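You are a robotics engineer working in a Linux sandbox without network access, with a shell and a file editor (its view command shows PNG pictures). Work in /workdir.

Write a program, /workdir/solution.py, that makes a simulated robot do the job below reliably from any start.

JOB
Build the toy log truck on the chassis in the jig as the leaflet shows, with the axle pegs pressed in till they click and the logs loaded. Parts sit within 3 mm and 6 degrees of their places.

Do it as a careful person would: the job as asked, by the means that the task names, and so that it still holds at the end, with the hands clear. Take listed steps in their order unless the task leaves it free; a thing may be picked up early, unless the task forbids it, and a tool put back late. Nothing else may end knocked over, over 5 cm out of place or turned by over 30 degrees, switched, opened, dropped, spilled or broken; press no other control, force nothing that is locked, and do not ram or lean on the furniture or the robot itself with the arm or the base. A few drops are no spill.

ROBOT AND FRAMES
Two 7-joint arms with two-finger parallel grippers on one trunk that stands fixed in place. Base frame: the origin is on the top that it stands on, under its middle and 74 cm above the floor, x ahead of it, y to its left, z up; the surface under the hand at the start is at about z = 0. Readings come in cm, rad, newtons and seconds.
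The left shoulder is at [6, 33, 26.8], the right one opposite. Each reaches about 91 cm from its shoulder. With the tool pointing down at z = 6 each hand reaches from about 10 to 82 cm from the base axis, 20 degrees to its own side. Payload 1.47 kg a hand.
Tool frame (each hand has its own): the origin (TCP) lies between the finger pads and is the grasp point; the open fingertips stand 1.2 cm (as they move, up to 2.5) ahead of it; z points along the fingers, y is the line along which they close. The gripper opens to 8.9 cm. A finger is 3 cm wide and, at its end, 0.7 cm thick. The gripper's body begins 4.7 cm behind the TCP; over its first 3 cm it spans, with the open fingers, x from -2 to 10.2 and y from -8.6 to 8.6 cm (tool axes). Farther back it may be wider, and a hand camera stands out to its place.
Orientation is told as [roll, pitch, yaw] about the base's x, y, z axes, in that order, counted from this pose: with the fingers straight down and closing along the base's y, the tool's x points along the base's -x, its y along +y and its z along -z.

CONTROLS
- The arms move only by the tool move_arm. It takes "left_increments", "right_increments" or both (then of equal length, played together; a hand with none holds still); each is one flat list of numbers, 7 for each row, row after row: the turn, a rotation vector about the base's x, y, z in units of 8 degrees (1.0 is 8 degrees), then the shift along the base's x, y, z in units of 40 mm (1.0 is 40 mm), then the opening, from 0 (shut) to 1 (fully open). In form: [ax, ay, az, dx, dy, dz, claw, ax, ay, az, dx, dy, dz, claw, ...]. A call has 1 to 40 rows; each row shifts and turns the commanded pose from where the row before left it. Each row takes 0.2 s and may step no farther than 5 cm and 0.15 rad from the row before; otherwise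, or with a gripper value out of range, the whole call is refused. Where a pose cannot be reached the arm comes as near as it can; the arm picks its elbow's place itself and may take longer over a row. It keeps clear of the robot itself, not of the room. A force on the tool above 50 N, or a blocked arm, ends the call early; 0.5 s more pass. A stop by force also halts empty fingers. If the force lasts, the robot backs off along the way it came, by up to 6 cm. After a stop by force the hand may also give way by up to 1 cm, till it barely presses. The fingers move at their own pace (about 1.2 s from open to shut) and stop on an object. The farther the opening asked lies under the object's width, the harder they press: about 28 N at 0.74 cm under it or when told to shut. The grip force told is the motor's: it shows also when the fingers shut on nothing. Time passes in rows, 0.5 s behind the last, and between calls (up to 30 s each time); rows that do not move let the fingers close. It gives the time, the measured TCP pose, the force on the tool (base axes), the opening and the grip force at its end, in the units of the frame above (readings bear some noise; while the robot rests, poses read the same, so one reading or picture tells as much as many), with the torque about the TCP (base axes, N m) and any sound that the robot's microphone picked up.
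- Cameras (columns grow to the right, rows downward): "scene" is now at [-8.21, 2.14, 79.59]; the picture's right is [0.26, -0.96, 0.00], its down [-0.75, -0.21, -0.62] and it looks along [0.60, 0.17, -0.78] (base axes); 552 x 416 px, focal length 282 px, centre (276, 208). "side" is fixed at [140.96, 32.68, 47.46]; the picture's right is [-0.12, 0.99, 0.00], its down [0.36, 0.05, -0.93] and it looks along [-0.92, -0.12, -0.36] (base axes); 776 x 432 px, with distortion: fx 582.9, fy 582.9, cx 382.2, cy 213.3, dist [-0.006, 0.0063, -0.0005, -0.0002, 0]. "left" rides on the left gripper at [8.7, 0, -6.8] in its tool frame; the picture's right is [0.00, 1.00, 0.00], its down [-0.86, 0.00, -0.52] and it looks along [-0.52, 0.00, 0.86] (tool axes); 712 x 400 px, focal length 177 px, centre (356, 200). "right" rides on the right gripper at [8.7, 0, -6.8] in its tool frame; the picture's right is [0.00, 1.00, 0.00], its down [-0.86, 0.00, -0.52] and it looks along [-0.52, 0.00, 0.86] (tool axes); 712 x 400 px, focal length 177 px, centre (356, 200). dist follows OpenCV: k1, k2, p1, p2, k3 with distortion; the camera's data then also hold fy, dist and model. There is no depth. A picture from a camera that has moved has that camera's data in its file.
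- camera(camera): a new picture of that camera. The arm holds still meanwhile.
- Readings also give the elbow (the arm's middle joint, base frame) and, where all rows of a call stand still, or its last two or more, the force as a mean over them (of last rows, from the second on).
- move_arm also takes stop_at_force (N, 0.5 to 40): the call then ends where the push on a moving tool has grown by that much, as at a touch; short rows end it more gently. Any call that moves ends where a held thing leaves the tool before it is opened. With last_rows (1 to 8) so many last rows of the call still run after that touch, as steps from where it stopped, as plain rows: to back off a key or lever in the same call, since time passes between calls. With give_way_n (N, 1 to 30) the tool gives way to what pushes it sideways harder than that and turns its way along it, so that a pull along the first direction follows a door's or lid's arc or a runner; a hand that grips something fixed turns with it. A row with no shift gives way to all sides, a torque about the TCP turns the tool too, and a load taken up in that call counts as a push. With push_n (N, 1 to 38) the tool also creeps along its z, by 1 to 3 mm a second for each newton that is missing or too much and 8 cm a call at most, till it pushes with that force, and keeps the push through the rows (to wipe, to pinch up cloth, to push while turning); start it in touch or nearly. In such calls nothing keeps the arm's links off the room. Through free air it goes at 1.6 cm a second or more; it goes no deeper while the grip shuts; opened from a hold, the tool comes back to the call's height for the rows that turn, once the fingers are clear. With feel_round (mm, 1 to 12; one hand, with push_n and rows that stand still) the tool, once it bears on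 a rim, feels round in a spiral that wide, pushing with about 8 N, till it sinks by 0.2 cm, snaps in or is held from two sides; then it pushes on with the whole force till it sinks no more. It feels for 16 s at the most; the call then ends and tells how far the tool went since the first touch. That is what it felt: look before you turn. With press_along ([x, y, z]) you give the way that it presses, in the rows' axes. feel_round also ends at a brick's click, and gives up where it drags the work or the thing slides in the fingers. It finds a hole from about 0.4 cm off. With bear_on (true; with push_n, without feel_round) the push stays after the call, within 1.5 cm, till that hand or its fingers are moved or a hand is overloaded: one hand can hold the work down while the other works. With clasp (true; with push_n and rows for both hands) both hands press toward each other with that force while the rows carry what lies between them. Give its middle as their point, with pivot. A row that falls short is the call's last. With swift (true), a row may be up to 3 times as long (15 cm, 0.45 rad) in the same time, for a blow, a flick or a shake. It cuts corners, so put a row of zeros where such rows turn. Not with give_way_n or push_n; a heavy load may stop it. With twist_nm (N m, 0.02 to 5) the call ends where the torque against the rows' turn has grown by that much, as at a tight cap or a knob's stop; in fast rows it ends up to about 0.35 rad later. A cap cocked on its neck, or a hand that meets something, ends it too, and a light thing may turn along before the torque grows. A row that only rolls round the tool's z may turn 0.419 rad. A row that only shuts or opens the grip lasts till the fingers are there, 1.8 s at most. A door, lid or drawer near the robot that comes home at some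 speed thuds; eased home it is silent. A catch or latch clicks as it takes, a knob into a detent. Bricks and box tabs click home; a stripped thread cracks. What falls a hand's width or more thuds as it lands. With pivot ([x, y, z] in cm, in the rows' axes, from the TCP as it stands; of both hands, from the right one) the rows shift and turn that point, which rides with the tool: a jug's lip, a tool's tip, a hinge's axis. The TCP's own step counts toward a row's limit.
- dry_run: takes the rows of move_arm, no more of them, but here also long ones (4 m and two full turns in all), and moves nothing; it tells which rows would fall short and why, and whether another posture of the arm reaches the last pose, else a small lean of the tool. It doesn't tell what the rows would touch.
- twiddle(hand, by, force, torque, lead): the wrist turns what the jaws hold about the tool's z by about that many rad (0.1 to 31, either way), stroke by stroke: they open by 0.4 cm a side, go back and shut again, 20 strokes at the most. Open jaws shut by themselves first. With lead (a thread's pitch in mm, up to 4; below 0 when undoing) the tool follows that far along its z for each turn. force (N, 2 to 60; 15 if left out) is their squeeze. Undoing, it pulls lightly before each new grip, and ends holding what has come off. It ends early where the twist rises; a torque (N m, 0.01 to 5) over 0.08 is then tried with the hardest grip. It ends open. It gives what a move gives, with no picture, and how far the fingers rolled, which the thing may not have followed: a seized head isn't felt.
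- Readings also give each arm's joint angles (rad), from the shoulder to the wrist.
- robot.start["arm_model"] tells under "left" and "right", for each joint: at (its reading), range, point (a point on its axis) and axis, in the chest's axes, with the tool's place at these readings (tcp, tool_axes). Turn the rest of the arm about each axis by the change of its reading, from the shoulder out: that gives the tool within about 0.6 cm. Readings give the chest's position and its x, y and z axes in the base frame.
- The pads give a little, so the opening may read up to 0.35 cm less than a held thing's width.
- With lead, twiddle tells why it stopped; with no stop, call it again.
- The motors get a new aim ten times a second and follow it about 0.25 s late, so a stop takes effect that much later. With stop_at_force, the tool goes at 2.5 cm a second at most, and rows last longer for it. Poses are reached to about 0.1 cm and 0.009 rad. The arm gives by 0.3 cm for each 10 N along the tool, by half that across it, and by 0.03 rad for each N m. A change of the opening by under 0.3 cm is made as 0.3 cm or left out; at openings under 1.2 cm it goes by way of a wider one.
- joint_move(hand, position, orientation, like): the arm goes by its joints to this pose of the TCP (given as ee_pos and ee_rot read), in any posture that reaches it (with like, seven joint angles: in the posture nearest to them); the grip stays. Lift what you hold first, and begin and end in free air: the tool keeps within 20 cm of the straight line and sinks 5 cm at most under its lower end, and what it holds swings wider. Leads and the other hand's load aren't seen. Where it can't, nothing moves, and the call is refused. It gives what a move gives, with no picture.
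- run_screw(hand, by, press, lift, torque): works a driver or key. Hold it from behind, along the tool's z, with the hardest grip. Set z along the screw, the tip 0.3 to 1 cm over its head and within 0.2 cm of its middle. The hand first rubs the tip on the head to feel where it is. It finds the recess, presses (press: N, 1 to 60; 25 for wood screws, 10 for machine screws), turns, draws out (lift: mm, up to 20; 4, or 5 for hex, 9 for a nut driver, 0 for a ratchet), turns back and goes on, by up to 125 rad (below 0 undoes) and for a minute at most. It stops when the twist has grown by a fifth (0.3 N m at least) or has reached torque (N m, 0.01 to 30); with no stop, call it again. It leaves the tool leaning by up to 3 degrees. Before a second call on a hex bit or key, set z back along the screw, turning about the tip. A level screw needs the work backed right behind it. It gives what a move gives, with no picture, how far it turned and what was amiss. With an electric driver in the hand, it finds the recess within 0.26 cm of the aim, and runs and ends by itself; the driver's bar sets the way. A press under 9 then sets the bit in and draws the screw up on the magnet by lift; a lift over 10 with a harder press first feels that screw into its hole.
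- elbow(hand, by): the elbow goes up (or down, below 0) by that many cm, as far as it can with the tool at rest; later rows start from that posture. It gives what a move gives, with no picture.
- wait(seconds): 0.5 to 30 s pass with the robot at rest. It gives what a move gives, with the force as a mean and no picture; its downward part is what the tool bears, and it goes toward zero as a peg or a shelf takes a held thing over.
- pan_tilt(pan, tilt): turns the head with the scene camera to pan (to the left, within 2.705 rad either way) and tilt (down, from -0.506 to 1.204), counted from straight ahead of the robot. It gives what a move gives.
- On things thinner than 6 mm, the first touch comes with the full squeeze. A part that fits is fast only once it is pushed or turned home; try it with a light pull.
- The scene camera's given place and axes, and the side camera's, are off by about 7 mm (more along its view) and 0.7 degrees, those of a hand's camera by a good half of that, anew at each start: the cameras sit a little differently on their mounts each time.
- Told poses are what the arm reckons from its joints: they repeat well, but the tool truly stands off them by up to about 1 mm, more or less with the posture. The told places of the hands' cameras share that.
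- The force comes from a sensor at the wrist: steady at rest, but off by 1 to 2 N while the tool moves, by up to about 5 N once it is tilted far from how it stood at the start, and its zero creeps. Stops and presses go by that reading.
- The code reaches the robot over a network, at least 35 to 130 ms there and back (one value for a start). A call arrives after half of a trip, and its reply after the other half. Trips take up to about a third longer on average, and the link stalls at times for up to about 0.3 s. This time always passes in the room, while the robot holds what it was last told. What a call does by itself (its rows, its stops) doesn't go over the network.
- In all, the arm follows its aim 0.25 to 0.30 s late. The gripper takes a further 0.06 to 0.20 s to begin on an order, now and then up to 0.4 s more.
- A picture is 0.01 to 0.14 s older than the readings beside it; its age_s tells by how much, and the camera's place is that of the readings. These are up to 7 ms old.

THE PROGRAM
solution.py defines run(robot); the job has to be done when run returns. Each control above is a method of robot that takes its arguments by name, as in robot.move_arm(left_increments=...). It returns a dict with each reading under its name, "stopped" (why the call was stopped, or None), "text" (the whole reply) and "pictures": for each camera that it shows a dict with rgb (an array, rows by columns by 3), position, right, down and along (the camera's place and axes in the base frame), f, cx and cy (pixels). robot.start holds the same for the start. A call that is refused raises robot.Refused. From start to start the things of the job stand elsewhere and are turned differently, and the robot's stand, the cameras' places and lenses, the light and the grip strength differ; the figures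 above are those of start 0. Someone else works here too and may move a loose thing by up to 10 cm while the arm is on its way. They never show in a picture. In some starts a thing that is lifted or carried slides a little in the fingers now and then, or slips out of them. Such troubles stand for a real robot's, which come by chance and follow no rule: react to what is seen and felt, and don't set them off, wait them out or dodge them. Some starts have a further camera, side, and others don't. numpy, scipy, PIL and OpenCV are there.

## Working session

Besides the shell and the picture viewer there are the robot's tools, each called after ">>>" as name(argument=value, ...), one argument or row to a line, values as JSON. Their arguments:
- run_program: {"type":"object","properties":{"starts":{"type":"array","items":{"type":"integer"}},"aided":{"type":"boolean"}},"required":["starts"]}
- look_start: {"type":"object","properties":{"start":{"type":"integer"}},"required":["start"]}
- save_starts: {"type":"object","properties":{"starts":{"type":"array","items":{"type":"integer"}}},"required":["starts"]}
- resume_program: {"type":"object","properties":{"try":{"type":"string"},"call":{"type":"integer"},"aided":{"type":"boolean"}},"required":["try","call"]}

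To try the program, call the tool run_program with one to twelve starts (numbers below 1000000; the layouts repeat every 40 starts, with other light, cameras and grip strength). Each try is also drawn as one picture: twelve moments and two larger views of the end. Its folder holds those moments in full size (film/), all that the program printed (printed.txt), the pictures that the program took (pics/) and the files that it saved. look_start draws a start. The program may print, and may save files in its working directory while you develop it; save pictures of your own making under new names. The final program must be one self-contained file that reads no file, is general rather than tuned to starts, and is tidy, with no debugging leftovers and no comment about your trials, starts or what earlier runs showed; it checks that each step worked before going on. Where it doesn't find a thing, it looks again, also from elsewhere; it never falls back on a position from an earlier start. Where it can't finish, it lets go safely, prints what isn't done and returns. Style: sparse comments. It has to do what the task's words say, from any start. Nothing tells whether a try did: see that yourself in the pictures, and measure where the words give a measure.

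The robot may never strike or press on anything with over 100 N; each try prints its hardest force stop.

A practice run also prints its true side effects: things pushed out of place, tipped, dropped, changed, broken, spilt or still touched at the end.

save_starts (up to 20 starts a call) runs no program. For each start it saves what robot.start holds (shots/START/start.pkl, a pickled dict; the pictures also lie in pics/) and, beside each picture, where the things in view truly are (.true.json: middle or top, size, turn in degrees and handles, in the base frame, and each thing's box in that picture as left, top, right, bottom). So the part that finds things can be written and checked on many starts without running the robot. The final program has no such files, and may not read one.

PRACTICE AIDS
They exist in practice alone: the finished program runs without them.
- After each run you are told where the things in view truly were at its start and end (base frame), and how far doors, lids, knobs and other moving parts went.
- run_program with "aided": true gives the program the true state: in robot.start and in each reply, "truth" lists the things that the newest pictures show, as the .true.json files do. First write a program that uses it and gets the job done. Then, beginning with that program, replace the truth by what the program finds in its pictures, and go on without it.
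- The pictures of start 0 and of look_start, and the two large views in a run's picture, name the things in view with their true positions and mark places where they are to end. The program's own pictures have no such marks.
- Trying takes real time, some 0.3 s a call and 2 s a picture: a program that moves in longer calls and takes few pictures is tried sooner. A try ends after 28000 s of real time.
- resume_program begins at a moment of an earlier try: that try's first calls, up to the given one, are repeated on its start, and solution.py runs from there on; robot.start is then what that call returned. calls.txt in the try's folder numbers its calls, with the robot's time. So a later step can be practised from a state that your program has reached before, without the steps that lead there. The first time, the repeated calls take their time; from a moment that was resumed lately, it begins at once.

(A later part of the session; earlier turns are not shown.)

```bash
cd /workdir; cat dev/c_vision.py dev/d_find.py
```

```text
# ---------------------------------------------------------------- seeing

def tone(rgb):
    """Log colour in which light and shade count for less than hue."""
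    r, g, b = np.moveaxis(np.log(np.maximum(rgb, 0) + 10.0), -1, 0)
    return np.stack([(r + g + b) / 4, r - b, 1.5 * (g - (r + b) / 2)], -1)


class View:
    def __init__(self, picture):
        axes = np.column_stack([picture['right'], picture['down'], picture['along']])
        self.eye = pose(picture['position'], Rotation.from_matrix(axes).as_matrix())
        self.rgb = np.ascontiguousarray(picture['rgb'], np.float32)
        self.f = np.array([picture['f'], picture.get('fy', picture['f'])], float)
        self.centre = np.array([picture['cx'], picture['cy']], float) - 0.5
        self.size = np.array(self.rgb.shape[1::-1])

    def project(self, points):
        local = (points - self.eye[:3, 3]) @ self.eye[:3, :3]
        depth = local[..., 2]
        return local[..., :2] / np.maximum(depth, 0.1)[..., None] * self.f + self.centre, depth

    def rays(self, pixels):
        flat = (pixels - self.centre) / self.f
        return np.concatenate([flat, np.ones_like(flat[..., :1])], -1) @ self.eye[:3, :3].T

    def shows(self, pixels, depth, margin=2):
        return (depth > 1) & (pixels > margin).all(-1) & (pixels < self.size - 1 - margin).all(-1)

    def sample(self, pixels, image=None):
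        pixels = pixels.astype(np.float32)
        return cv2.remap(self.rgb if image is None else image, pixels[..., 0], pixels[..., 1],
                         cv2.INTER_LINEAR, borderMode=cv2.BORDER_REPLICATE)


def hit_box(o, d, size):
    d = np.where(np.abs(d) < 1e-9, 1e-9, d)
    near, far = -o / d - size / np.abs(d), -o / d + size / np.abs(d)
    t = near.max(1)
    return np.where((t < far.min(1)) & (t > 0), t, np.inf), -np.eye(3)[near.argmax(1)] * np.sign(d)


def hit_cone(o, d, size):
    r0, r1, half = size
    slope = (r1 - r0) / (2 * half)
    r = (r0 + r1) / 2 + slope * o[2]
    a = d[:, 0] ** 2 + d[:, 1] ** 2 - (slope * d[:, 2]) ** 2
    b = d[:, :2] @ o[:2] - r * slope * d[:, 2]
    root = b * b - a * (o[:2] @ o[:2] - r * r)
    t = (-b - np.sqrt(np.abs(root))) / np.where(np.abs(a) < 1e-12, 1e-12, a)
    p = o + t[:, None] * d
    t = np.where((root > 0) & (np.abs(p[:, 2]) <= half) & (t > 0), t, np.inf)
    normal = unit(np.column_stack([unit(p[:, :2]), np.full(len(p), -slope)]))
    if abs(o[2]) > half:
        end = np.sign(o[2])
        cap = (end * half - o[2]) / np.where(np.abs(d[:, 2]) < 1e-9, 1e-9, d[:, 2])
        on = (cap > 0) & (norm(o[:2] + cap[:, None] * d[:, :2], axis=1) <= (r1 if end > 0 else r0))
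        t[on], normal[on] = cap[on], end * Z
    return t, normal


def cast(solids, origin, rays):
    """Depth, paint and surface normal of the first thing that each ray meets."""
    depth = np.where(rays[:, 2] < -1e-3, -origin[2] / np.minimum(rays[:, 2], -1e-3), 1e4)
    paint, normal = (origin[0] + depth * rays[:, 0] > BENCH_EDGE).astype(int), np.tile(Z, (len(rays), 1))
    ways = unit(rays)
    for round_, T, size, own in solids:
        to = T[:3, 3] - origin
        near = np.flatnonzero(to @ to - (ways @ to) ** 2 < size @ size)
        if len(near):
            t, n = (hit_cone if round_ else hit_box)(-to @ T[:3, :3], rays[near] @ T[:3, :3], size)
            first = t < depth[near]
            near = near[first]
            depth[near], paint[near], normal[near] = t[first], own, n[first] @ T[:3, :3].T
    return depth, paint, normal


def looks(paint, normal):
    return np.array(list(PAINT.values()), float)[paint] * (0.68 + 0.32 * normal[:, 2:])


def outlines(solids, view, spacing):
    """Points and tangents along the edges and silhouettes of some solids."""
    points, tangents = [], []
    for round_, T, size, _ in solids:
        eye = (view.eye[:3, 3] - T[:3, 3]) @ T[:3, :3]
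        step = spacing * max(norm(eye), 8.0) / view.f[0]
        lines, own, ways = [], [], []
        if round_:
            r0, r1, half = size
            for r, z in ((r0, -half), (r1, half))[int(half < 0.02):]:
                a = np.linspace(0, 2 * np.pi, max(10, int(2 * np.pi * r / step)), endpoint=False)
                own.append(np.column_stack([r * np.cos(a), r * np.sin(a), np.full(len(a), z)]))
                ways.append(np.column_stack([-np.sin(a), np.cos(a), 0 * a]))
            ratio = ((r0 + r1) / 2 + (r1 - r0) / (2 * half) * eye[2]) / max(norm(eye[:2]), 1e-6)
            if abs(ratio) < 1 and half > 0.02:
                for a in np.arctan2(eye[1], eye[0]) + np.arccos(ratio) * np.array(SIDES):
                    out = np.array([np.cos(a), np.sin(a), 0])
                    lines.append((r0 * out - half * Z, r1 * out + half * Z))
        else:
            for k, a, b in itertools.product(range(3), SIDES, SIDES):
                corner = np.roll([1.0, a, b], k) * size
                if (eye * np.sign(corner) > size)[np.arange(3) != k].any():
                    lines.append((corner - 2 * size[k] * np.eye(3)[k], corner))
        for a, b in lines:
            n = max(1, int(norm(b - a) / step))
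            own.append(a + np.outer((np.arange(n) + 0.5) / n, b - a))
            ways.append(np.tile(unit(b - a), (n, 1)))
        if own:
            points.append(apply(T, np.vstack(own)))
            tangents.append(np.vstack(ways) @ T[:3, :3].T)
    return np.vstack(points), np.vstack(tangents)


class Edges:
    """The edges of `solids` that a view should show, and where its picture has them.

    Of a `shaded` thing only the outline counts.
    """

    def __init__(self, view, solids, others, reach, spacing=2.5, shaded=False):
        points, tangents = outlines(solids, view, spacing)
        pixels, depth = view.project(points)
        way = view.project(points + 0.01 * tangents)[0] - pixels
        keep = view.shows(pixels, depth) & (norm(way, axis=1) * depth > 0.002 * view.f[0])
        points, pixels, depth = points[keep], pixels[keep], depth[keep]
        across = unit(way[keep])[:, ::-1] * (1, -1)
        rays = view.rays(np.vstack([pixels + s * across for s in (-1.3, 1.3, -0.1, 0.1, -3.0, 3.0)]))
        far, paint, normal = (a.reshape(6, len(points), *a.shape[1:])
                              for a in cast(solids + others, view.eye[:3, 3], rays))
        near, wide, close = (tone(looks(paint[k + 1], normal[k + 1])) - tone(looks(paint[k], normal[k]))
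                             for k in (0, 4, 2))
        keep = (norm(near, axis=1) > 0.13) & (far[2:4].min(0) > depth - 0.15)
        keep &= ((unit(near) * unit(close)).sum(1) > 0.7) & (norm(close, axis=1) > 0.5 * norm(near, axis=1))
        keep &= (paint < PAINTS.index('finger')).all(0)
        contrasts = [near]
        if shaded:
            keep &= paint[0] != paint[1]
            light = np.where(far[:2] < far[1::-1], 0.25, 1.0)[..., None]
            contrasts.append(tone(light[1] * looks(paint[1], normal[1])) - tone(light[0] * looks(paint[0], normal[0])))
        self.view, self.points, self.pixels, self.across = view, points[keep], pixels[keep], across[keep]
        self.shift = self.weight = np.zeros(0)
        if keep.any():
            self.search(np.array(contrasts)[:, keep, None], reach)
            self.weight *= np.where((unit(near) * unit(wide)).sum(1)[keep] > 0.7, 1.0, 0.4)

    def search(self, contrasts, reach):
        steps = np.arange(-2 * reach - 6, 2 * reach + 7) / 2
        line = self.pixels[:, None] + steps[:, None] * self.across[:, None]
        side = self.across[:, None, ::-1] * (0.8, -0.8)
        colour = sum(self.view.sample(line + s * side) for s in (-1, 0, 1)) / 3
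        tones = tone(colour)
        rise = tones[:, 4:] - tones[:, :-4]
        match = (rise * unit(contrasts)).sum(-1)
        match *= np.clip(match / (norm(rise, axis=-1) + 1e-6), 0, 1)
        match = (match / np.maximum(norm(contrasts, axis=-1), norm(contrasts[0], axis=-1) / 2)).max(0)[:, 4:-4]
        score = np.tanh(match) * np.exp(-0.5 * (steps[6:-6] / (0.9 * reach + 0.5)) ** 2)
        rows, best = np.arange(len(score))[:, None], score.argmax(1)[:, None]
        self.weight = np.clip((match[rows, best][:, 0] - 0.15) / 0.35, 0, 1)
        at = best + 6
        for _ in range(2):
            part = colour[rows, at + np.arange(-4, 5)]
            slope = (np.diff(part, axis=1) * unit(part[:, -2] - part[:, 1])[:, None]).sum(-1)
            slope = np.maximum(slope - 0.3 * slope.max(1, keepdims=True), 0) + 1e-6
            middle = at[:, 0] + slope @ (np.arange(8) - 3.5) / slope.sum(1)
            at = np.clip(np.round(middle).astype(int), 4, len(steps) - 5)[:, None]
        self.shift = steps[0] + middle / 2

    def terms(self, motion, centre):
        """Residuals (px) after moving the points by `motion`, and their slopes by shift and turn."""
        points = apply(motion, self.points)
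        pixels, depth = self.view.project(points)
        residual = self.shift - ((pixels - self.pixels) * self.across).sum(1)
        pull = np.column_stack([self.across * self.view.f, -((pixels - self.view.centre) * self.across).sum(1)])
        pull = pull / np.maximum(depth, 0.1)[:, None] @ self.view.eye[:3, :3].T
        return residual, np.hstack([pull, np.cross(points - centre, pull)])


def belief(shift, turn, axes=np.eye(3)):
    """Information matrix for spreads of shift (cm) and turn (degrees) along some axes."""
    spread = np.r_[np.ones(3) * shift, np.radians(np.ones(3) * turn)]
    both = np.kron(np.eye(2), axes[:3, :3])
    return both @ np.diag(spread ** -2.0) @ both.T


def fit(shape, T, scenes, prior, reaches=(4, 2, 1.5), spacing=2.5, shaded=False, guess=None):
    """Pose of a shape in (view, other solids) pairs, and the share of its edges found there."""
    expected, T = T, T if guess is None else guess
    support = 0.0
    for reach in reaches:
        start = T
        found = [Edges(view, placed(shape, T), others, reach, spacing, shaded) for view, others in scenes]
        weight = np.concatenate([e.weight for e in found])
        if len(weight) < 6:
            return T, 0.0
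        for scale in np.geomspace(reach, max(0.4, reach / 4), 5):
            residual, slopes = map(np.concatenate, zip(*[e.terms(T @ inv(start), T[:3, 3]) for e in found]))
            w = weight / (1 + (residual / scale) ** 2) ** 2 * 1.5 / max(1.0, scale) ** 2
            T = nudged(T, np.linalg.solve(slopes.T * w @ slopes + prior,
                                          slopes.T @ (w * residual) - prior @ offset(T, expected)))
        support = np.mean(np.minimum(1, 2.5 * weight) * np.exp(-(residual / 1.2) ** 4))
    return T, support


def rough_jig(views):
    """The jig's pose in the base frame to a centimetre or two, from the colours on the bench."""
    xs, ys = np.meshgrid(np.arange(-30.0, 140), np.arange(-100.0, 110), indexing='ij')
    total, count = np.zeros(xs.shape), np.zeros(xs.shape)
    for view in views:
        pixels, depth = view.project(np.dstack([xs, ys, np.full(xs.shape, 3.0)]))
        colour = view.sample(pixels, cv2.GaussianBlur(view.rgb, None, 0.8))
        seen = view.shows(pixels, depth) & (colour.max(-1) > 45)
        warmth = tone(colour)[..., 1]
        total += np.clip(warmth - np.median(warmth[seen]), -0.6, 0.6) * seen
        count += seen
    bench = (total / np.maximum(count, 1)).astype(np.float32)
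    plan = np.zeros((91, 91, 2), np.float32)
    for (x0, x1), (y0, y1), warmth in (((-23, 17), (-38, 38), 0), ((-19, 14), (-35, 35), -0.35),
                                       ((-10, 10), (-4, 4), 0.7), ((-12, -2), (25, 31), 0.1),
                                       ((2, 13), (27, 29), 0.2)):
        plan[45 + x0:46 + x1, 45 + y0:46 + y1] = warmth, 1
    best = (-1.0, None)
    for yaw in range(0, 360, 3):
        warmth, mask = cv2.split(cv2.warpAffine(plan, cv2.getRotationMatrix2D((45, 45), yaw, 1), (91, 91)))
        warmth = warmth - mask * warmth.sum() / mask.sum()
        mean, square, match = (cv2.matchTemplate(a, b, cv2.TM_CCORR)
                               for a, b in ((bench, mask), (bench ** 2, mask), (bench, warmth)))
        match /= np.sqrt(np.maximum(square - mean ** 2 / mask.sum(), 0.005 * mask.sum())) * norm(warmth)
        i, j = np.unravel_index(match.argmax(), match.shape)
        if match[i, j] > best[0]:
            best = match[i, j], pose((xs[i + 45, 0], ys[0, j + 45], 0), about(Z, yaw))
    return best



class Evidence:
    """For each pixel of a view, how much more it looks like a kind of part than like what should be there."""

    def __init__(self, view, solids, kind):
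        size, eye = view.size // 2, view.eye[:3, 3]
        rays = view.rays(2 * np.dstack(np.meshgrid(*map(np.arange, size))).reshape(-1, 2) + 0.5)
        depth, paint, normal = cast(solids, eye, rays)
        expected = tone(looks(paint, normal))
        tint = tone(cv2.resize(view.rgb, tuple(size), interpolation=cv2.INTER_AREA)).reshape(-1, 3) - expected
        by_board = (np.abs(eye + depth[:, None] * rays - (-2.5, 0, 0)) < (35, 40, 10)).all(1)
        tints = {name: np.median(tint[own], axis=0) for name in ('table', 'floor', 'board', 'chassis')
                 for own in [by_board & (paint == PAINTS.index(name))] if own.sum() > 200}
        usual = np.median(list(tints.values()) or [np.zeros(3)], axis=0)
        expected += np.array([tints.get(name, usual) for name in PAINTS])[paint]
        depth[paint >= PAINTS.index('finger')] = 0
        expected, depth = (cv2.resize(a.reshape(*size[::-1], -1).astype(np.float32), tuple(view.size),
                                      interpolation=cv2.INTER_NEAREST) for a in (expected, depth))
        tones = tone(view.rgb)

        def unlike(colours):
            light, warmth, green = np.moveaxis(tones - np.array(colours, np.float32), -1, 0)
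            return ((light / np.where(light < 0, 0.55, 0.3)) ** 2 + (warmth / 0.13) ** 2 + (green / 0.12) ** 2).min(0)
        behind = unlike([np.roll(expected, by, axis=(0, 1)) for by in ((0, 0), (0, 2), (0, -2), (2, 0), (-2, 0))])
        own = unlike([[[tone(0.85 * np.array(PAINT[kind])) + usual + (0, warmer, 0)]] for warmer in (-0.08, 0.08, 0.24)])
        self.view, self.depth = view, depth
        self.image = (np.tanh((np.minimum(behind, 9) - own) / 3) * (depth > 0)).astype(np.float32)

    def votes(self, points, image=None):
        """From -1 to 1 for each point, and whether the view can show it."""
        pixels, depth = self.view.project(points)
        shown = self.view.shows(pixels, depth) & (self.view.sample(pixels, self.depth) > depth - 0.4)
        return self.view.sample(pixels, self.image if image is None else image) * shown, shown


def likely_places(evidence, kind, xs, ys, count):
    """Places where the views agree on a blot of the part's colour and size, the best first."""
    step = BULK[kind] / 2 + 0.15
    grid = np.stack(np.meshgrid(np.arange(*xs, step), np.arange(*ys, step), np.arange(BULK[kind], 9, step),
                                indexing='ij'), -1).reshape(len(np.arange(*xs, step)), -1, 3)
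    total, views = 0, 0
    for e in evidence:
        blur = BULK[kind] * e.view.f[0] / e.view.eye[2, 3]
        marks = np.maximum(e.image, 0)
        blots = gaussian_filter(marks, 0.6 * blur) - gaussian_filter(marks, 4 * blur)
        votes, shown = e.votes(grid, blots)
        total, views = total + np.sqrt(np.maximum(votes, 0)), views + shown
    field, grid = (total / (views + 1) - 0.012 * grid[..., 2]).ravel(), grid.reshape(-1, 3)
    places = []
    while len(places) < count and field.max() > 0.22:
        places.append(grid[field.argmax()])
        field[norm(grid - places[-1], axis=1) < 2 + 3 * BULK[kind]] = 0
    return places


@functools.lru_cache(None)
def skin(kind):
    """Points spread evenly over a part, with their normals, and its middle."""
    corners = part_points(kind)
    middle, dice = (corners.min(0) + corners.max(0)) / 2, np.random.default_rng(0)
    shape, radius = placed(SHAPES[kind], pose(1000 * Z - middle)), norm(corners - middle, axis=1).max()
    found = []
    for way in unit(dice.normal(size=(150, 3))):
        rays = unit(dice.uniform(-radius, radius, (60, 3)) - 200 * way)
        depth, paint, normal = cast(shape, 1000 * Z + 200 * way, rays)
        found.append(np.hstack([200 * way + depth[:, None] * rays, normal])[paint == PAINTS.index(kind)])
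    found = dice.permutation(np.vstack(found))[:300]
    return found[:, :3], found[:, 3:], middle


def attitudes(kind):
    if kind == 'cab':
        faces = [np.eye(3)] + [about(axis, a) for axis, a in ((X, 90), (X, -90), (Y, 90), (Y, -90), (X, 180))]
    else:
        faces = [about(Y, tilt) for tilt in (0, 30, 60, 90, 90, 120, 180)]
    return np.array([about(Z, yaw) @ face for face in faces for yaw in range(0, 360, 15)])


def cover(evidence, kind, poses):
    """The mean evidence within a part's outlines, for each of some poses."""
    points, normals, middle = skin(kind)
    turns = poses[:, :3, :3].transpose(0, 2, 1)
    at, facing = poses[:, None, :3, 3] + (points + middle) @ turns, normals @ turns
    return 2 * np.mean([e.votes(at)[0] * np.abs((facing * unit(at - e.view.eye[:3, 3])).sum(-1))
                        for e in evidence], axis=(0, 2))


def likely_poses(evidence, kind, place, room):
    """Resting poses near a place in which a part would explain the most, the best first."""
    points, _, middle = skin(kind)

    def score(poses):
        at = poses[:, None, :3, 3] + points[:100] @ poses[:, :3, :3].transpose(0, 2, 1)
        lowest = room.gaps(at.reshape(-1, 3), 1.5).reshape(len(at), -1).min(1)
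        return cover(evidence, kind, poses @ pose(-middle)) - 0.15 * np.maximum(np.abs(lowest) - 0.15, 0)

    poses, dice = np.array([pose(place, turn) for turn in attitudes(kind)]), np.random.default_rng(0)
    scores = score(poses)
    for round_, spread in enumerate(np.geomspace(1.2, 0.15, 130)):
        if round_ in (35, 70):
            poses, scores = (a[np.argsort(-scores)[:len(a) * 6 // 10]] for a in (poses, scores))
        moved = poses.copy()
        moved[:, :3, 3] += dice.normal(0, 0.8 * spread, (len(poses), 3))
        moved[:, :3, :3] = rot(dice.normal(0, 0.2 * spread * (round_ > 15), (len(poses), 3))) @ poses[:, :3, :3]
        new = score(moved)
        poses[new > scores], scores = moved[new > scores], np.maximum(new, scores)
    found = []
    for T in poses[np.argsort(-scores)[:(scores > 0).sum()]] @ pose(-middle):
        if not any(near(kind, T, other, 0.8, 12) for other in found):
            found.append(T)
    return found
```

```bash
cd /workdir; cat dev/e_arm.py dev/f_plan.py
```

```text
# ---------------------------------------------------------------- the arm

DOWN = np.diag([-1.0, 1.0, -1.0])
FULL_WIDTH = 8.88


class Setback(Exception):
    """A step went wrong in a way that a new attempt may mend."""


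class Arm:
    """One arm. Its poses are given in `frame`, which is the jig's once that is known."""

    def __init__(self, robot, hand):
        start, model = robot.start, robot.start['arm_model'][hand]
        joints = np.array(model['point'])
        wrist = np.array(model['tool_axes']) @ (model['tcp'] - joints[5])
        self.robot, self.hand, self.frame = robot, hand, np.eye(4)
        self.shoulder = start['chest position'] + joints[1] @ np.array(start['chest axes'])
        self.upper, self.fore = norm(joints[3] - joints[1]), norm(joints[5] - joints[3])
        self.kink = np.radians(angle(model['axis'][4], joints[3] - joints[5]))
        self.crank, self.length, self.longest = norm(wrist[:2]), wrist[2], 0.985
        self.read(start)
        self.aim, self.opening = self.told, FULL_WIDTH
        self.camera = inv(self.told) @ View(start['pictures'][hand]).eye

    def read(self, reply):
        def own(name):
            return reply[f'{self.hand}_{name}']
        self.told = pose(own('ee_pos'), Rotation.from_euler('xyz', own('ee_rot')).as_matrix() @ DOWN)
        self.force = np.array(own('force')) @ self.frame[:3, :3]
        self.width, self.squeeze, self.joints = own('width'), own('grasp_force'), own('joint angles')
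        self.clicked = any(sound in str(reply.get('heard')) for sound in ('snap', 'click'))
        fell_short = any('out of reach' in name for name in reply)
        if fell_short and self.strain(self.pose)[0] > 0.96:
            self.longest = min(self.longest, self.strain(self.pose)[0] - 0.005)
        self.stopped = reply['stopped'] or fell_short
        if self.stopped:
            self.aim = self.told

    @property
    def pose(self):
        return inv(self.frame) @ self.told

    @property
    def target(self):
        return inv(self.frame) @ self.aim

    def from_shoulder(self, place):
        return place - apply(inv(self.frame), self.shoulder)

    def posture(self, place, axis):
        """With the elbow up: the arm's stretch, the wrist's bend, and the tool's x when the wrist isn't twisted."""
        to = self.from_shoulder(place - self.length * axis)
        level = unit(to * (1, 1, 0))
        reach = norm(to - self.crank * square_to(axis, to), axis=-1)
        ahead = unit(to - self.crank * square_to(axis, level))
        up = square_to(ahead, Z)
        cosine = (self.fore ** 2 + reach ** 2 - self.upper ** 2) / (2 * self.fore * reach)
        dip = self.kink + np.arccos(np.clip(cosine, -1, 1))
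        forearm = ahead * np.cos(dip)[..., None] - up * np.sin(dip)[..., None]
        bend = np.arctan2(-dot(axis, up), dot(axis, ahead)) - dip + 0.3 * np.abs(dot(axis, np.cross(up, ahead)))
        return reach / (self.upper + self.fore), bend, square_to(axis, forearm + 0.25 * level)

    def strain(self, T):
        stretch, bend, straight = self.posture(T[..., :3, 3], T[..., :3, 2])
        return stretch, bend, np.arctan2(-dot(straight, T[..., :3, 1]), dot(straight, T[..., :3, 0]))

    def cramped(self, T):
        """Whether the hand or the wrist would come so near the shoulder that the arm may meet itself."""
        ends = [self.from_shoulder(T[..., :3, 3] - back * T[..., :3, 2]) for back in (0, self.length)]
        return norm(np.array(ends)[..., :2], axis=-1).min(0) < 22

    def within_reach(self, T):
        """The pose, drawn toward the shoulder as far as is needed to leave the arm some slack."""
        inward = -0.5 * unit(self.from_shoulder(T[:3, 3]) * (1, 1, 0))
        for _ in range(30):
            if self.strain(T)[0] < self.longest - 0.012:
                break
            T = shifted(T, inward)
        return T

    def raised(self, T, height):
        return self.within_reach(shifted(T, Z * max(height - T[2, 3], 0)))

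    def crooked(self, by):
        """Whether the upper arm has rolled by so much, or the wrist has turned over."""
        return abs(self.joints[2]) > by or abs(self.joints[4]) > 2 or self.joints[5] < 0

    def between(self, a, b):
        """Poses from a to b along which the wrist keeps off its end stops."""
        first, last = self.strain(a)[2], self.strain(b)[2]
        turn = abs(last - first) + np.radians(angle(a[:3, 2], b[:3, 2]))
        count = int(max(norm(b[:3, 3] - a[:3, 3]) / 3.8, turn / 0.13)) + 1
        path = []
        for s in np.arange(1, count + 1) / count:
            place, axis = a[:3, 3] + s * (b - a)[:3, 3], unit(a[:3, 2] + s * (b - a)[:3, 2])
            x = rot(axis * (first + s * (last - first))) @ self.posture(place, axis)[2]
            path.append(pose(place, np.column_stack([x, np.cross(axis, x), axis])))
        return path

    def rows(self, path, pace):
        rows, here = [], self.aim
        for T in path:
            step = offset(self.frame @ T, here)
            if rows and norm(step) < 1e-3:
                continue
            count = int(max(norm(step[:3]) / pace, norm(step[3:]) / min(0.145, pace / 8))) + 1
            rows += [[*step[3:] / count / np.radians(8), *step[:3] / count / 4, self.opening / FULL_WIDTH]] * count
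            here = self.frame @ T
        return np.array(rows), here

    def play(self, rows, **options):
        for first in range(0, len(rows), 40):
            increments = {f'{self.hand}_increments': np.ravel(rows[first:first + 40]).tolist()}
            self.read(self.robot.move_arm(**increments, **options))
            if self.stopped:
                return False
        return True

    def move(self, path, pace=4.0, touch=None):
        """Follows the poses; tells whether it got to the end without a stop."""
        rows, self.aim = self.rows(path, pace)
        return self.play(rows, **({'stop_at_force': touch} if touch else {}))

    def grip(self, opening):
        self.opening = float(np.clip(opening, 0, FULL_WIDTH))
        self.play(np.array([[0, 0, 0, 0, 0, 0, self.opening / FULL_WIDTH]]))

    def settle(self, T, within, turns=2):
        """Moves the aim till the measured place is that of T, within so much along each axis."""
        for _ in range(turns):
            error = offset(T, self.pose)[:3]
            if (np.abs(error) < within).all():
                break
            self.move([shifted(self.target, np.clip(0.8 * error, -0.3, 0.3))])

    def swing(self, T):
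        """Goes by the joints to a pose, with the elbow up."""
        aim = self.frame @ T
        x, y, _ = aim[:3, 3] - self.length * aim[:3, 2] - self.shoulder
        turn = Rotation.from_matrix(aim[:3, :3] @ DOWN).as_euler('xyz')
        like = np.array([-np.arctan2(y, x), 0, 0, 1.5, 0, 1.5, -self.strain(T)[2]])
        reply = self.robot.joint_move(hand=self.hand, position=aim[:3, 3].tolist(), orientation=turn.tolist(),
                                      like=like.tolist())
        self.aim = aim
        self.read(reply)


# ---------------------------------------------------------------- planning

# Where a part may be pinched: point, closing direction, width, and how little that is liked.
PINCHES = {'wheel': [((0, 0, 0), Y, 4.98, 0), ((1.7, 0, 0), Z, 1.4, 7)],
           'peg': [((0, 0, 0.45), Y, 1.46, 0), ((0, 0, -1.7), Y, 0.67, 5), ((0, 0, -1.15), Z, 4.5, 7)],
           'stake': [((0, 0, 3.1), Y, 1.18, 0), ((0, 0, 2.0), Y, 1.18, 1), ((0, 0, 0.8), Y, 1.18, 4),
                     ((0, 0, 1.6), Z, 5.4, 7)],
           'log': [((0, 0, s), Y, 2.18, abs(s) + 0.5 * s * s * (abs(s) > 2)) for s in (0, -1.5, 1.5, -3.2, 3.2)],
           'cab': [((-1.3, 0, 3.2), Y, 5.0, 0), ((-1.8, 0, 4.4), Y, 5.0, 0.5), ((1.5, 0, 1.5), Y, 5.0, 1.5),
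                   ((-1.8, 0, 4.3), X, 4.2, 0.7), ((0, 0, 1.4), X, 7.8, 3),
                   ((-3.0, 0, 4.6), Y, 5.0, 3), ((-0.6, 0, 4.6), Y, 5.0, 2), ((2.9, 0, 1.7), Y, 5.0, 4),
                   ((-1.8, 1.5, 4.7), X, 4.2, 2.5), ((-1.8, -1.5, 4.7), X, 4.2, 2.5)]}
ROOM_TO_TAKE, ROOM_TO_TURN, ROOM_TO_LEAVE, LEAST_ROOM = 1.6, 3.8, 0.8, 0.6


def surface(solids, spacing):
    points = []
    for round_, T, size, _ in solids:
        def spread(half):
            return np.linspace(-half, half, int(2 * half / spacing) + 2)
        if round_:
            turns = np.linspace(0, 2 * np.pi, int(7 * size[:2].max() / spacing) + 6, endpoint=False)
            own = [(r * np.cos(a), r * np.sin(a), z) for z in spread(size[2]) for a in turns
                   for r in [np.interp(z, (-size[2], size[2]), size[:2])]]
        else:
            own = np.array(list(itertools.product(*map(spread, size))))
            own = own[(np.abs(own) > size - 1e-6).any(1)]
        points.append(apply(T, own))
    return np.vstack(points)


@functools.lru_cache(None)
def hand_points(width):
    """Groups of points on the hand, fingertips first, each with the room that it needs."""
    shape = gripper(width)
    tips = [s for s in shape if s[2][0] < 1.6]
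    return [(surface(tips, 0.45), 0.08), (surface([s for s in shape if s[2][0] > 1.6], 1.1), 0.4),
            (surface(WRIST, 1.8), 1.0)]


@functools.lru_cache(None)
def part_points(kind):
    return surface(SHAPES[kind], 0.8)


class Room:
    """Solids to keep clear of."""

    def __init__(self, solids):
        self.round = np.array([s[0] for s in solids])
        self.turn, self.centre = np.array([s[1][:3, :3] for s in solids]), np.array([s[1][:3, 3] for s in solids])
        self.size = np.array([[*[size[:2].max()] * 2, size[2]] if round_ else size for round_, _, size, _ in solids])
        self.span = (np.abs(self.turn) @ self.size[..., None])[..., 0]

    def gaps(self, points, limit=2.5, bench=True):
        near = ((self.centre + self.span + limit > points.min(0))
                & (self.centre - self.span - limit < points.max(0))).all(1)
        gaps = np.minimum(points[:, 2], limit) if bench else np.full(len(points), float(limit))
        for round_, turn, centre, size in zip(self.round[near], self.turn[near], self.centre[near], self.size[near]):
            x, y, z = np.abs(turn.T @ (points - centre).T)
            out = (np.hypot(x, y) - size[0], z - size[2]) if round_ else (x - size[0], y - size[1], z - size[2])
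            gaps = np.minimum(gaps, np.sqrt(sum(np.maximum(o, 0) ** 2 for o in out)) + np.minimum(np.max(out, 0), 0))
        return gaps

    def spare(self, groups, path, enough=0.3):
        """The least room left over when groups of points go through some poses."""
        least = enough
        for points, need in groups:
            for T in path:
                least = min(least, self.gaps(apply(T, points), need + enough).min() - need)
                if least < 0:
                    return least
        return least


@functools.lru_cache(None)
def grips(kind):
    """Tool poses in the part's frame, with their widths, pinched points and costs."""
    found, deepest = [], 0.9 if kind == 'log' else 1.15
    for (point, closing, width, cost), pitch, side, across, depth in itertools.product(
            PINCHES[kind], range(0, 360 if kind == 'cab' else 181, 15), SIDES,
            (0, -0.6, 0.6, -0.95, 0.95, -1.2, 1.2), (0.35, 0.45, 0.75, deepest)):
        if closing[2] and pitch or depth < 0.4 and width > 0.8 and not closing[2]:
            continue
        y, z = side * closing, -X if closing[2] else about(closing, pitch) @ -Z
        x = np.cross(y, z)
        G = pose(point - across * x - (finger_reach(width) - depth) * z, np.column_stack([x, y, z]))
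        shallow = 15 * (deepest - depth) if kind == 'log' else 2 * (deepest - depth) ** 2
        found.append((G, width, point, cost + across ** 2 + shallow))
    return tuple(map(np.array, zip(*found)))


def alike(kind, T):
    """Poses in which a part looks as it does at T."""
    if kind == 'cab':
        return [T]
    axis = T[:3, 2]
    x = square_to(axis, Z if abs(axis[2]) < 0.9 else X)
    T = pose(T[:3, 3], np.column_stack([x, np.cross(axis, x), axis]))
    flips = (0, 180) if kind in ('wheel', 'log') else (0,)
    return [T @ pose(turn=about(X, flip) @ about(Z, roll)) for flip in flips for roll in range(0, 360, 15)]


def way_out(tool):
    """Upward, between the planes of the finger pads."""
    return square_to(tool[:3, 1], Z)


def awkwardness(arm, tools):
    stretch, bend, twist = arm.strain(tools)
    lean = np.degrees(np.arccos(np.clip(-tools[..., 2, 2], -1, 1)))
    roll = np.degrees(np.arcsin(np.abs(tools[..., 2, 1]).clip(0, 1)))
    strains = (lean / 30, roll / 25, np.abs(twist) / 2, (stretch - 0.9) / 0.04, (0.32 - stretch) / 0.06,
               (0.4 - bend) / 0.2)
    possible = (lean < 68) & (roll < 40) & (np.abs(twist) < 2.7) & (bend > 0) & (stretch > 0.215) & (stretch < arm.longest)
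    return np.where(possible, sum(np.maximum(s, 0) ** 2 for s in strains), np.inf)


class Station:
    """The tool poses that the grips lead to at the poses where a part is taken or left."""

    def __init__(self, arm, kind, options, held, widths, solids, room, lying=None):
        self.kind, self.held, self.widths, self.room, self.lying = kind, held, widths, room, lying
        self.poses, extra = map(np.array, zip(*[(S, cost) for T, cost in options for S in alike(kind, T)]))
        self.others = Room(solids)
        self.cost = np.full((len(held), len(self.poses)), np.inf, np.float32)
        self.checked = np.zeros(self.cost.shape, bool)
        corners = [np.column_stack([np.full(len(held), x), side * (widths / 2 + 0.7), finger_reach(widths)])
                   for x, side in itertools.product((-1.5, 1.5), SIDES)]
        for batch in np.array_split(np.arange(len(self.poses)), len(self.poses) // 50 + 1):
            g, k = np.nonzero(held[:, :3, 2] @ self.poses[batch, 2, :3].T < -0.35)
            k = batch[k]
            for corner in corners:
                if len(g):
                    tips = np.einsum('nij,nj->ni', held[:, :3, :3], corner) + held[:, :3, 3]
                    tips = np.einsum('nij,nj->ni', self.poses[k, :3, :3], tips[g]) + self.poses[k, :3, 3]
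                    clear = self.others.gaps(tips, 0.1) > 0.08
                    g, k = g[clear], k[clear]
            self.cost[g, k] = awkwardness(arm, self.poses[k] @ held[g]) + extra[k]

    def check(self, g, k):
        tool, width = self.poses[k] @ self.held[g], self.widths[g]
        wide = hand_points(min(width + self.room, FULL_WIDTH))
        path = [shifted(tool, s * way_out(tool)) for s in (0, 0.8, 2, 4)]
        spare = self.others.spare(hand_points(width)[:1], path[:1])
        if spare >= 0:
            spare = min(spare, self.others.spare(wide, path))
        own = placed(SHAPES[self.kind], self.poses[k] if self.lying is None else self.lying)
        if spare >= 0 and len(self.held) > 1 and Room(own).spare(wide, path[:3], 0.0) < 0:
            spare = -1
        self.checked[g, k] = True
        self.cost[g, k] += np.inf if spare < 0 else 5 * (0.3 - spare)


def cheapest(stations, costs, patience=2500, limit=np.inf):
    """The least cost of a grip that is clear at all stations, that grip, and the pose chosen at each."""
    total = costs + sum(s.cost.min(1) for s in stations)
    for _ in range(patience):
        g = total.argmin()
        if total[g] >= limit:
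            break
        chosen = [s.cost[g].argmin() for s in stations]
        open_ = [(s, k) for s, k in zip(stations, chosen) if not s.checked[g, k]]
        if not open_:
            return total[g], g, chosen
        open_[-1][0].check(g, open_[-1][1])
        total[g] = costs[g] + sum(s.cost[g].min() for s in stations)
    return None
```

```bash
cd /workdir; cat dev/g_cell.py
```

```text
# ---------------------------------------------------------------- the bench as the robot knows it

# The leaflet stands behind the board.
BEHIND = box('table', (-45, -22), (-24, 24), (0, 24))
# Places (TCP, heading, lean) from which the hand camera takes in the board.
OVERVIEW = [((2, 4, 27), -90, 25), ((3, 0, 17), -15, 25), ((2, -4, 15), -80, -12),
            ((4, 2, 16), -165, 0), ((0, -12, 18), -90, 35)]
ELSEWHERE = [(12, -28), (-10, -32), (16, 0), (10, 30), (-12, 34), (0, -50), (0, 50)]


def faint(kind, T):
    """Whether it is a log on the truck, where it stands out little from the wood round it."""
    return kind == 'log' and T[2, 3] > DECK


class Part:
    def __init__(self, kind, T):
        self.kind, self.pose = kind, T
        self.step, self.lost_at, self.locked, self.searches = None, None, False, 0

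    @property
    def middle(self):
        return apply(self.pose, skin(self.kind)[2])

    @property
    def astray(self):
        """Whether it lies neither in a holder nor on the truck."""
        return self.pose is not None and self.step is None and not in_holder(self.kind, self.pose)

    def lose(self):
        if self.pose is not None:
            self.lost_at, self.pose, self.step = self.middle, None, None


class Cell:
    """The arm, its camera, and where the jig and the parts are."""

    def __init__(self, robot):
        self.robot = robot
        self.arm = Arm(robot, 'left')
        self.parts = [Part(kind, T) for kind, places in HOLDERS.items() for T in places] + [Part('cab', None)]
        self.jig, self.surveyed = np.eye(4), False
        self.load, self.held, self.pinch, self.width, self.askew = None, None, None, 0.0, 0.0

    def part_solids(self, without=None):
        return [s for p in self.parts if p.pose is not None and p is not without and p is not self.load
                for s in placed(SHAPES[p.kind], p.pose)]

    def taken(self, kind, T):
        return any(p.kind == kind and p.pose is not None and near(kind, p.pose, T, 1, 20) for p in self.parts)

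    def obstacles(self, without=None):
        return JIG + BEHIND + self.part_solids(without)

    def scenery(self, view, without=None):
        """All that a view should show besides the jig and one part."""
        solids = self.part_solids(without) + placed(gripper(view.width), view.tool)
        if self.load and self.load is not without:
            solids += placed(SHAPES[self.load.kind], view.tool @ self.held)
        return solids

    def snap(self):
        view = View(self.robot.camera(camera=self.arm.hand)['pictures'][self.arm.hand])
        view.told, view.width = self.arm.told, self.arm.width
        return self.locate_view(view, self.jig)

    def locate_view(self, view, jig):
        view.tool = inv(jig) @ view.told
        view.eye = view.tool @ self.arm.camera
        return view

    def fit_jig(self, view, prior, reaches):
        return fit(LANDMARKS, np.eye(4), [(view, FITTINGS + self.scenery(view))], prior, reaches, spacing=3.5)

    def look(self):
        """Takes a picture and trims the arm's frame by what it shows of the jig."""
        view = self.snap()
        error, view.support = self.fit_jig(view, belief(0.04, 0.07), (2, 1.5))
        self.arm.frame = self.jig @ error
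        return self.locate_view(view, self.arm.frame)

    def see(self, part, T, views, prior, reaches=(4, 2, 1.5)):
        scenes = [(view, JIG + self.scenery(view, part)) for view in views]
        return fit(SHAPES[part.kind], T, scenes, prior, reaches, 1.5, faint(part.kind, T))

    def calibrate(self, views):
        """Finds the jig's pose and the camera's seat on the hand from several views."""
        arm, seat = self.arm, self.arm.camera
        self.surveyed = False
        for reaches in ((8, 4, 2), (2, 1.5)):
            sights = []
            for view in views:
                error, view.support = self.fit_jig(self.locate_view(view, self.jig), belief(1, 2), reaches)
                if view.support > 0.3:
                    sights.append((view.told, inv(view.eye) @ error))
            if len(sights) < 3:
                raise Setback('the jig does not look as it should')

            def misfit(x):
                jig, camera = nudged(self.jig, x[:6]), nudged(seat, x[6:])
                errors = [offset(told @ camera @ seen, jig) / np.repeat([0.03, 0.002], 3) for told, seen in sights]
                return np.concatenate(errors + [x[6:] / np.repeat([0.6, 0.012], 3)])
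            best = least_squares(misfit, np.zeros(12), loss='soft_l1', f_scale=2.0, x_scale='jac')
            self.note('misfit', None, None, None, np.median(np.abs(best.fun)), None)
            if np.median(np.abs(best.fun)) > 3:
                raise Setback('the views of the jig disagree')
            self.jig, arm.camera = nudged(self.jig, best.x[:6]), nudged(seat, best.x[6:])
        arm.frame, self.surveyed = self.jig, True
        return [self.locate_view(view, self.jig) for view in views]

    def park_other_arm(self):
        other = Arm(self.robot, 'right')
        up = shifted(other.pose, Z * max(36 - other.pose[2, 3], 0))
        other.move([up, pose([*other.shoulder[:2] + (26, -14), 40], up[:3, :3])])

    def survey(self, pictures):
        """Finds the jig, roughly in the given pictures and then from close by."""
        arm = self.arm
        match, rough = rough_jig([View(picture) for picture in pictures])
        self.note('rough', None, rough, np.eye(4), match, None)
        if match < 0.35:
            raise Setback('the board is not in sight')
        self.jig = arm.frame = rough
        place, heading, lean = OVERVIEW[0]
        arm.swing(pose(place + 6 * Z, hand_axes(heading, lean)))
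        self.travel(pose(place, hand_axes(heading, lean)))
        error, support = self.fit_jig(self.snap(), belief(2, 3), (14, 8, 4, 2))
        if support < 0.3:
            raise Setback('the jig does not look as it should')
        self.jig = arm.frame = self.jig @ error
        return self.overview()

    def overview(self):
        """Views of the whole board. They fix the jig's pose, at first and again if it has slid."""
        views = []
        for place, heading, lean in OVERVIEW:
            self.travel(pose(place, hand_axes(heading, lean)))
            views.append(self.look())
        return views if self.surveyed and np.median([view.support for view in views]) > 0.7 else self.calibrate(views)

    def look_at(self, place):
        """Views of a place from three sides, as far as the arm can get there."""
        arm, views, room = self.arm, [], Room(self.obstacles())
        arm.opening = FULL_WIDTH
        x, y, _ = arm.from_shoulder(place)
        heading = np.degrees(np.arctan2(y, x))
        turns = [hand_axes(heading, lean) for lean in (0, 20, 35, 50)]
        eyes = [place * (1, 1, 0) + about(Z, heading + side) @ (radius, 0, height)
                for side in range(0, 360, 30) for radius in (6, 11, 17) for height in (20, 26, 34)]
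        tools = np.array([pose(eye - turn @ arm.camera[:3, 3], turn) for eye in eyes for turn in turns])
        cameras = tools @ arm.camera
        sights = place - cameras[:, :3, 3]
        right, down, ahead = (sights[:, None] @ cameras[:, :3, :3])[:, 0].T
        costs = awkwardness(arm, tools) / 3 + (norm(sights, axis=1) / 22) ** 2 + (right / ahead) ** 2
        costs[(down > 0.15 * ahead) | (down < -0.8 * ahead) | (arm.strain(tools)[0] > 0.96) | arm.cramped(tools)] = np.inf
        while len(views) < 3 and np.isfinite(costs.min()):
            best = costs.argmin()
            costs[best] = np.inf
            if room.spare(hand_points(FULL_WIDTH) + hand_points(2.0), [shifted(tools[best], -3 * Z)], 0) >= 0:
                self.travel(tools[best])
                views.append(self.look())
                costs += 4 * np.exp(-(angle(sights, sights[best]) / 25) ** 2)
        return views

    def evidence(self, part, views):
        return [Evidence(view, JIG + self.scenery(view, part), part.kind) for view in views]

    def recognise(self, part, place, views, evidence, hints=()):
        """The best supported pose of a part near a place."""
        kind, room = part.kind, Room(JIG + self.part_solids(part))
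        seats = HOLDERS.get(kind, []) + [goal for own, goal in STEPS if own == kind]
        guesses = [T for T in seats if norm(T[:2, 3] - place[:2]) < 4 and not self.taken(kind, T)]
        guesses += [*hints, *likely_poses(evidence, kind, place, room)[:40 if kind == 'cab' else 8]]
        best, most = None, 0.0
        for T in guesses:
            T, support = self.see(part, T, views, belief(1, 15), (10, 8, 5, 3, 1.5) if kind == 'cab' else (5, 3, 1.5))
            support *= np.clip(cover(evidence, kind, T[None])[0] / 0.12, 0, 1)
            seated = any(near(kind, T, seat, 3.6 if kind == 'peg' else 1.2, 25) for seat in seats)
            resting = -0.4 < room.gaps(apply(T, part_points(kind))).min() < 0.7
            support *= not self.taken(kind, T) and (seated or resting)
            if support > most:
                best, most = T, support
            if most > 0.8:
                break
        return best, most

    def search(self, part, views, xs, ys):
        """Takes a closer look at whatever resembles the part in some views."""
        kind, evidence = part.kind, self.evidence(part, views)
        places = likely_places(evidence, kind, xs, ys, 3) if views else []
        leads = [(*self.recognise(part, place, views, evidence), place) for place in places]
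        for T, support, place in sorted(leads, key=lambda lead: -lead[1]):
            place, hints = (apply(T, skin(kind)[2]), [T]) if support > 0.45 else (place, [])
            close = self.look_at(place)
            if len(close) > 1:
                T, support = self.recognise(part, place, close, self.evidence(part, close), hints)
                self.note('found', part, T, np.eye(4), support, close[0])
                if support > 0.62 or support > 0.5 and (kind == 'cab' or faint(kind, T)):
                    part.pose = T
                    return True
        return False

    def find(self, part, views):
        if part.lost_at is not None:
            x, y, _ = part.lost_at
            if self.search(part, self.look_at(part.lost_at), (max(x - 9, -22), x + 9), (y - 9, y + 9)):
                return True
        if self.search(part, views, (-22, 26), (-42, 42)):
            return True
        for x, y in ELSEWHERE:
            if self.search(part, self.look_at(np.array([x, y, 2.0])), (x - 20, x + 20), (y - 20, y + 20)):
                return True
        part.searches += 1
        return False

    def is_there(self, part, views):
        """Whether the part is where it is thought to be, by these views or else by closer ones."""
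        return part.locked or self.bear_out(part, views) or self.bear_out(part, self.look_at(part.middle) or views)

    def bear_out(self, part, views):
        """Whether the views agree with the part's pose, as far as they can show it."""
        solids = placed(SHAPES[part.kind], part.pose)
        if sum(len(Edges(view, solids, JIG + self.scenery(view, part), 1).weight) for view in views) < 15:
            return True
        seen, support = self.see(part, part.pose, views, belief(0.15, 1 if part.kind == 'log' else 3), (3, 2, 1.5))
        self.note('stock' if len(views) > 1 else 'done', part, seen, part.pose, support, views[0])
        enough = 0.34 if faint(part.kind, part.pose) and len(views) > 1 else 0.45
        return support > enough and near(part.kind, seen, part.pose, PLAY[part.kind], 6)

    def holding(self):
        return self.arm.squeeze > 5 and -0.45 < self.arm.width - self.width < 0.45 + self.askew

    def check_grip(self):
        if self.load and not self.holding():
            part, self.load = self.load, None
            part.pose = self.arm.pose @ self.held
            part.lose()
            raise Setback(f'the {part.kind} slipped out of the fingers')

    def go(self, path, pace=4.0, touch=None):
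        """Follows the poses; only with `touch` may the move end early, which it then tells."""
        through = self.arm.move(path, pace, touch)
        self.check_grip()
        if not through and not touch:
            raise Setback('the hand was stopped on its way')
        return through

    def travel(self, target, rise=None):
        """Goes up, across and down to a pose, high enough to stay clear of everything."""
        arm = self.arm
        start = arm.target if rise is None else shifted(arm.target, rise)
        room = Room(self.obstacles() + box('table', (-99, 99), (-99, 99), (0, 7)))
        widths = {arm.width} if self.load else {arm.width, arm.opening}
        groups = [(points, need + 1.0) for width in widths for points, need in hand_points(round(width, 1))]
        if self.load:
            groups.insert(0, (apply(self.held, part_points(self.load.kind)), 0.8))
        for height in max(start[2, 3], target[2, 3]) + np.arange(0, 25, 1.5):
            a, b = arm.raised(start, height), arm.raised(target, height)
            across = [arm.within_reach(T) for T in arm.between(a, b)]
            halves = [nudged(p, offset(q, p) / 2) for p, q in zip([a] + across, across)]
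            if room.spare(groups, across[:-1] + halves, 0.0) >= 0:
                break
        self.go([start, a] + across, 2.6 if self.load else 4.0)
        if arm.crooked(1.4 if self.load else 0.7):
            self.straighten()
        left = (arm.target - target)[:3, 3]
        if norm(left) > 0.01:
            self.go([shifted(target, left * min(0.5 / norm(left), 1)), target])

    def straighten(self):
        """Brings the elbow back up, since it wanders as the hand goes to and fro."""
        arm = self.arm
        above = shifted(arm.target, Z * np.clip(27 - arm.target[2, 3], 0, 5))
        if arm.strain(above)[0] < 0.95:
            self.go([above])
            with contextlib.suppress(self.robot.Refused):
                arm.swing(above)
            self.check_grip()

    def note(self, *args):
        pass
```

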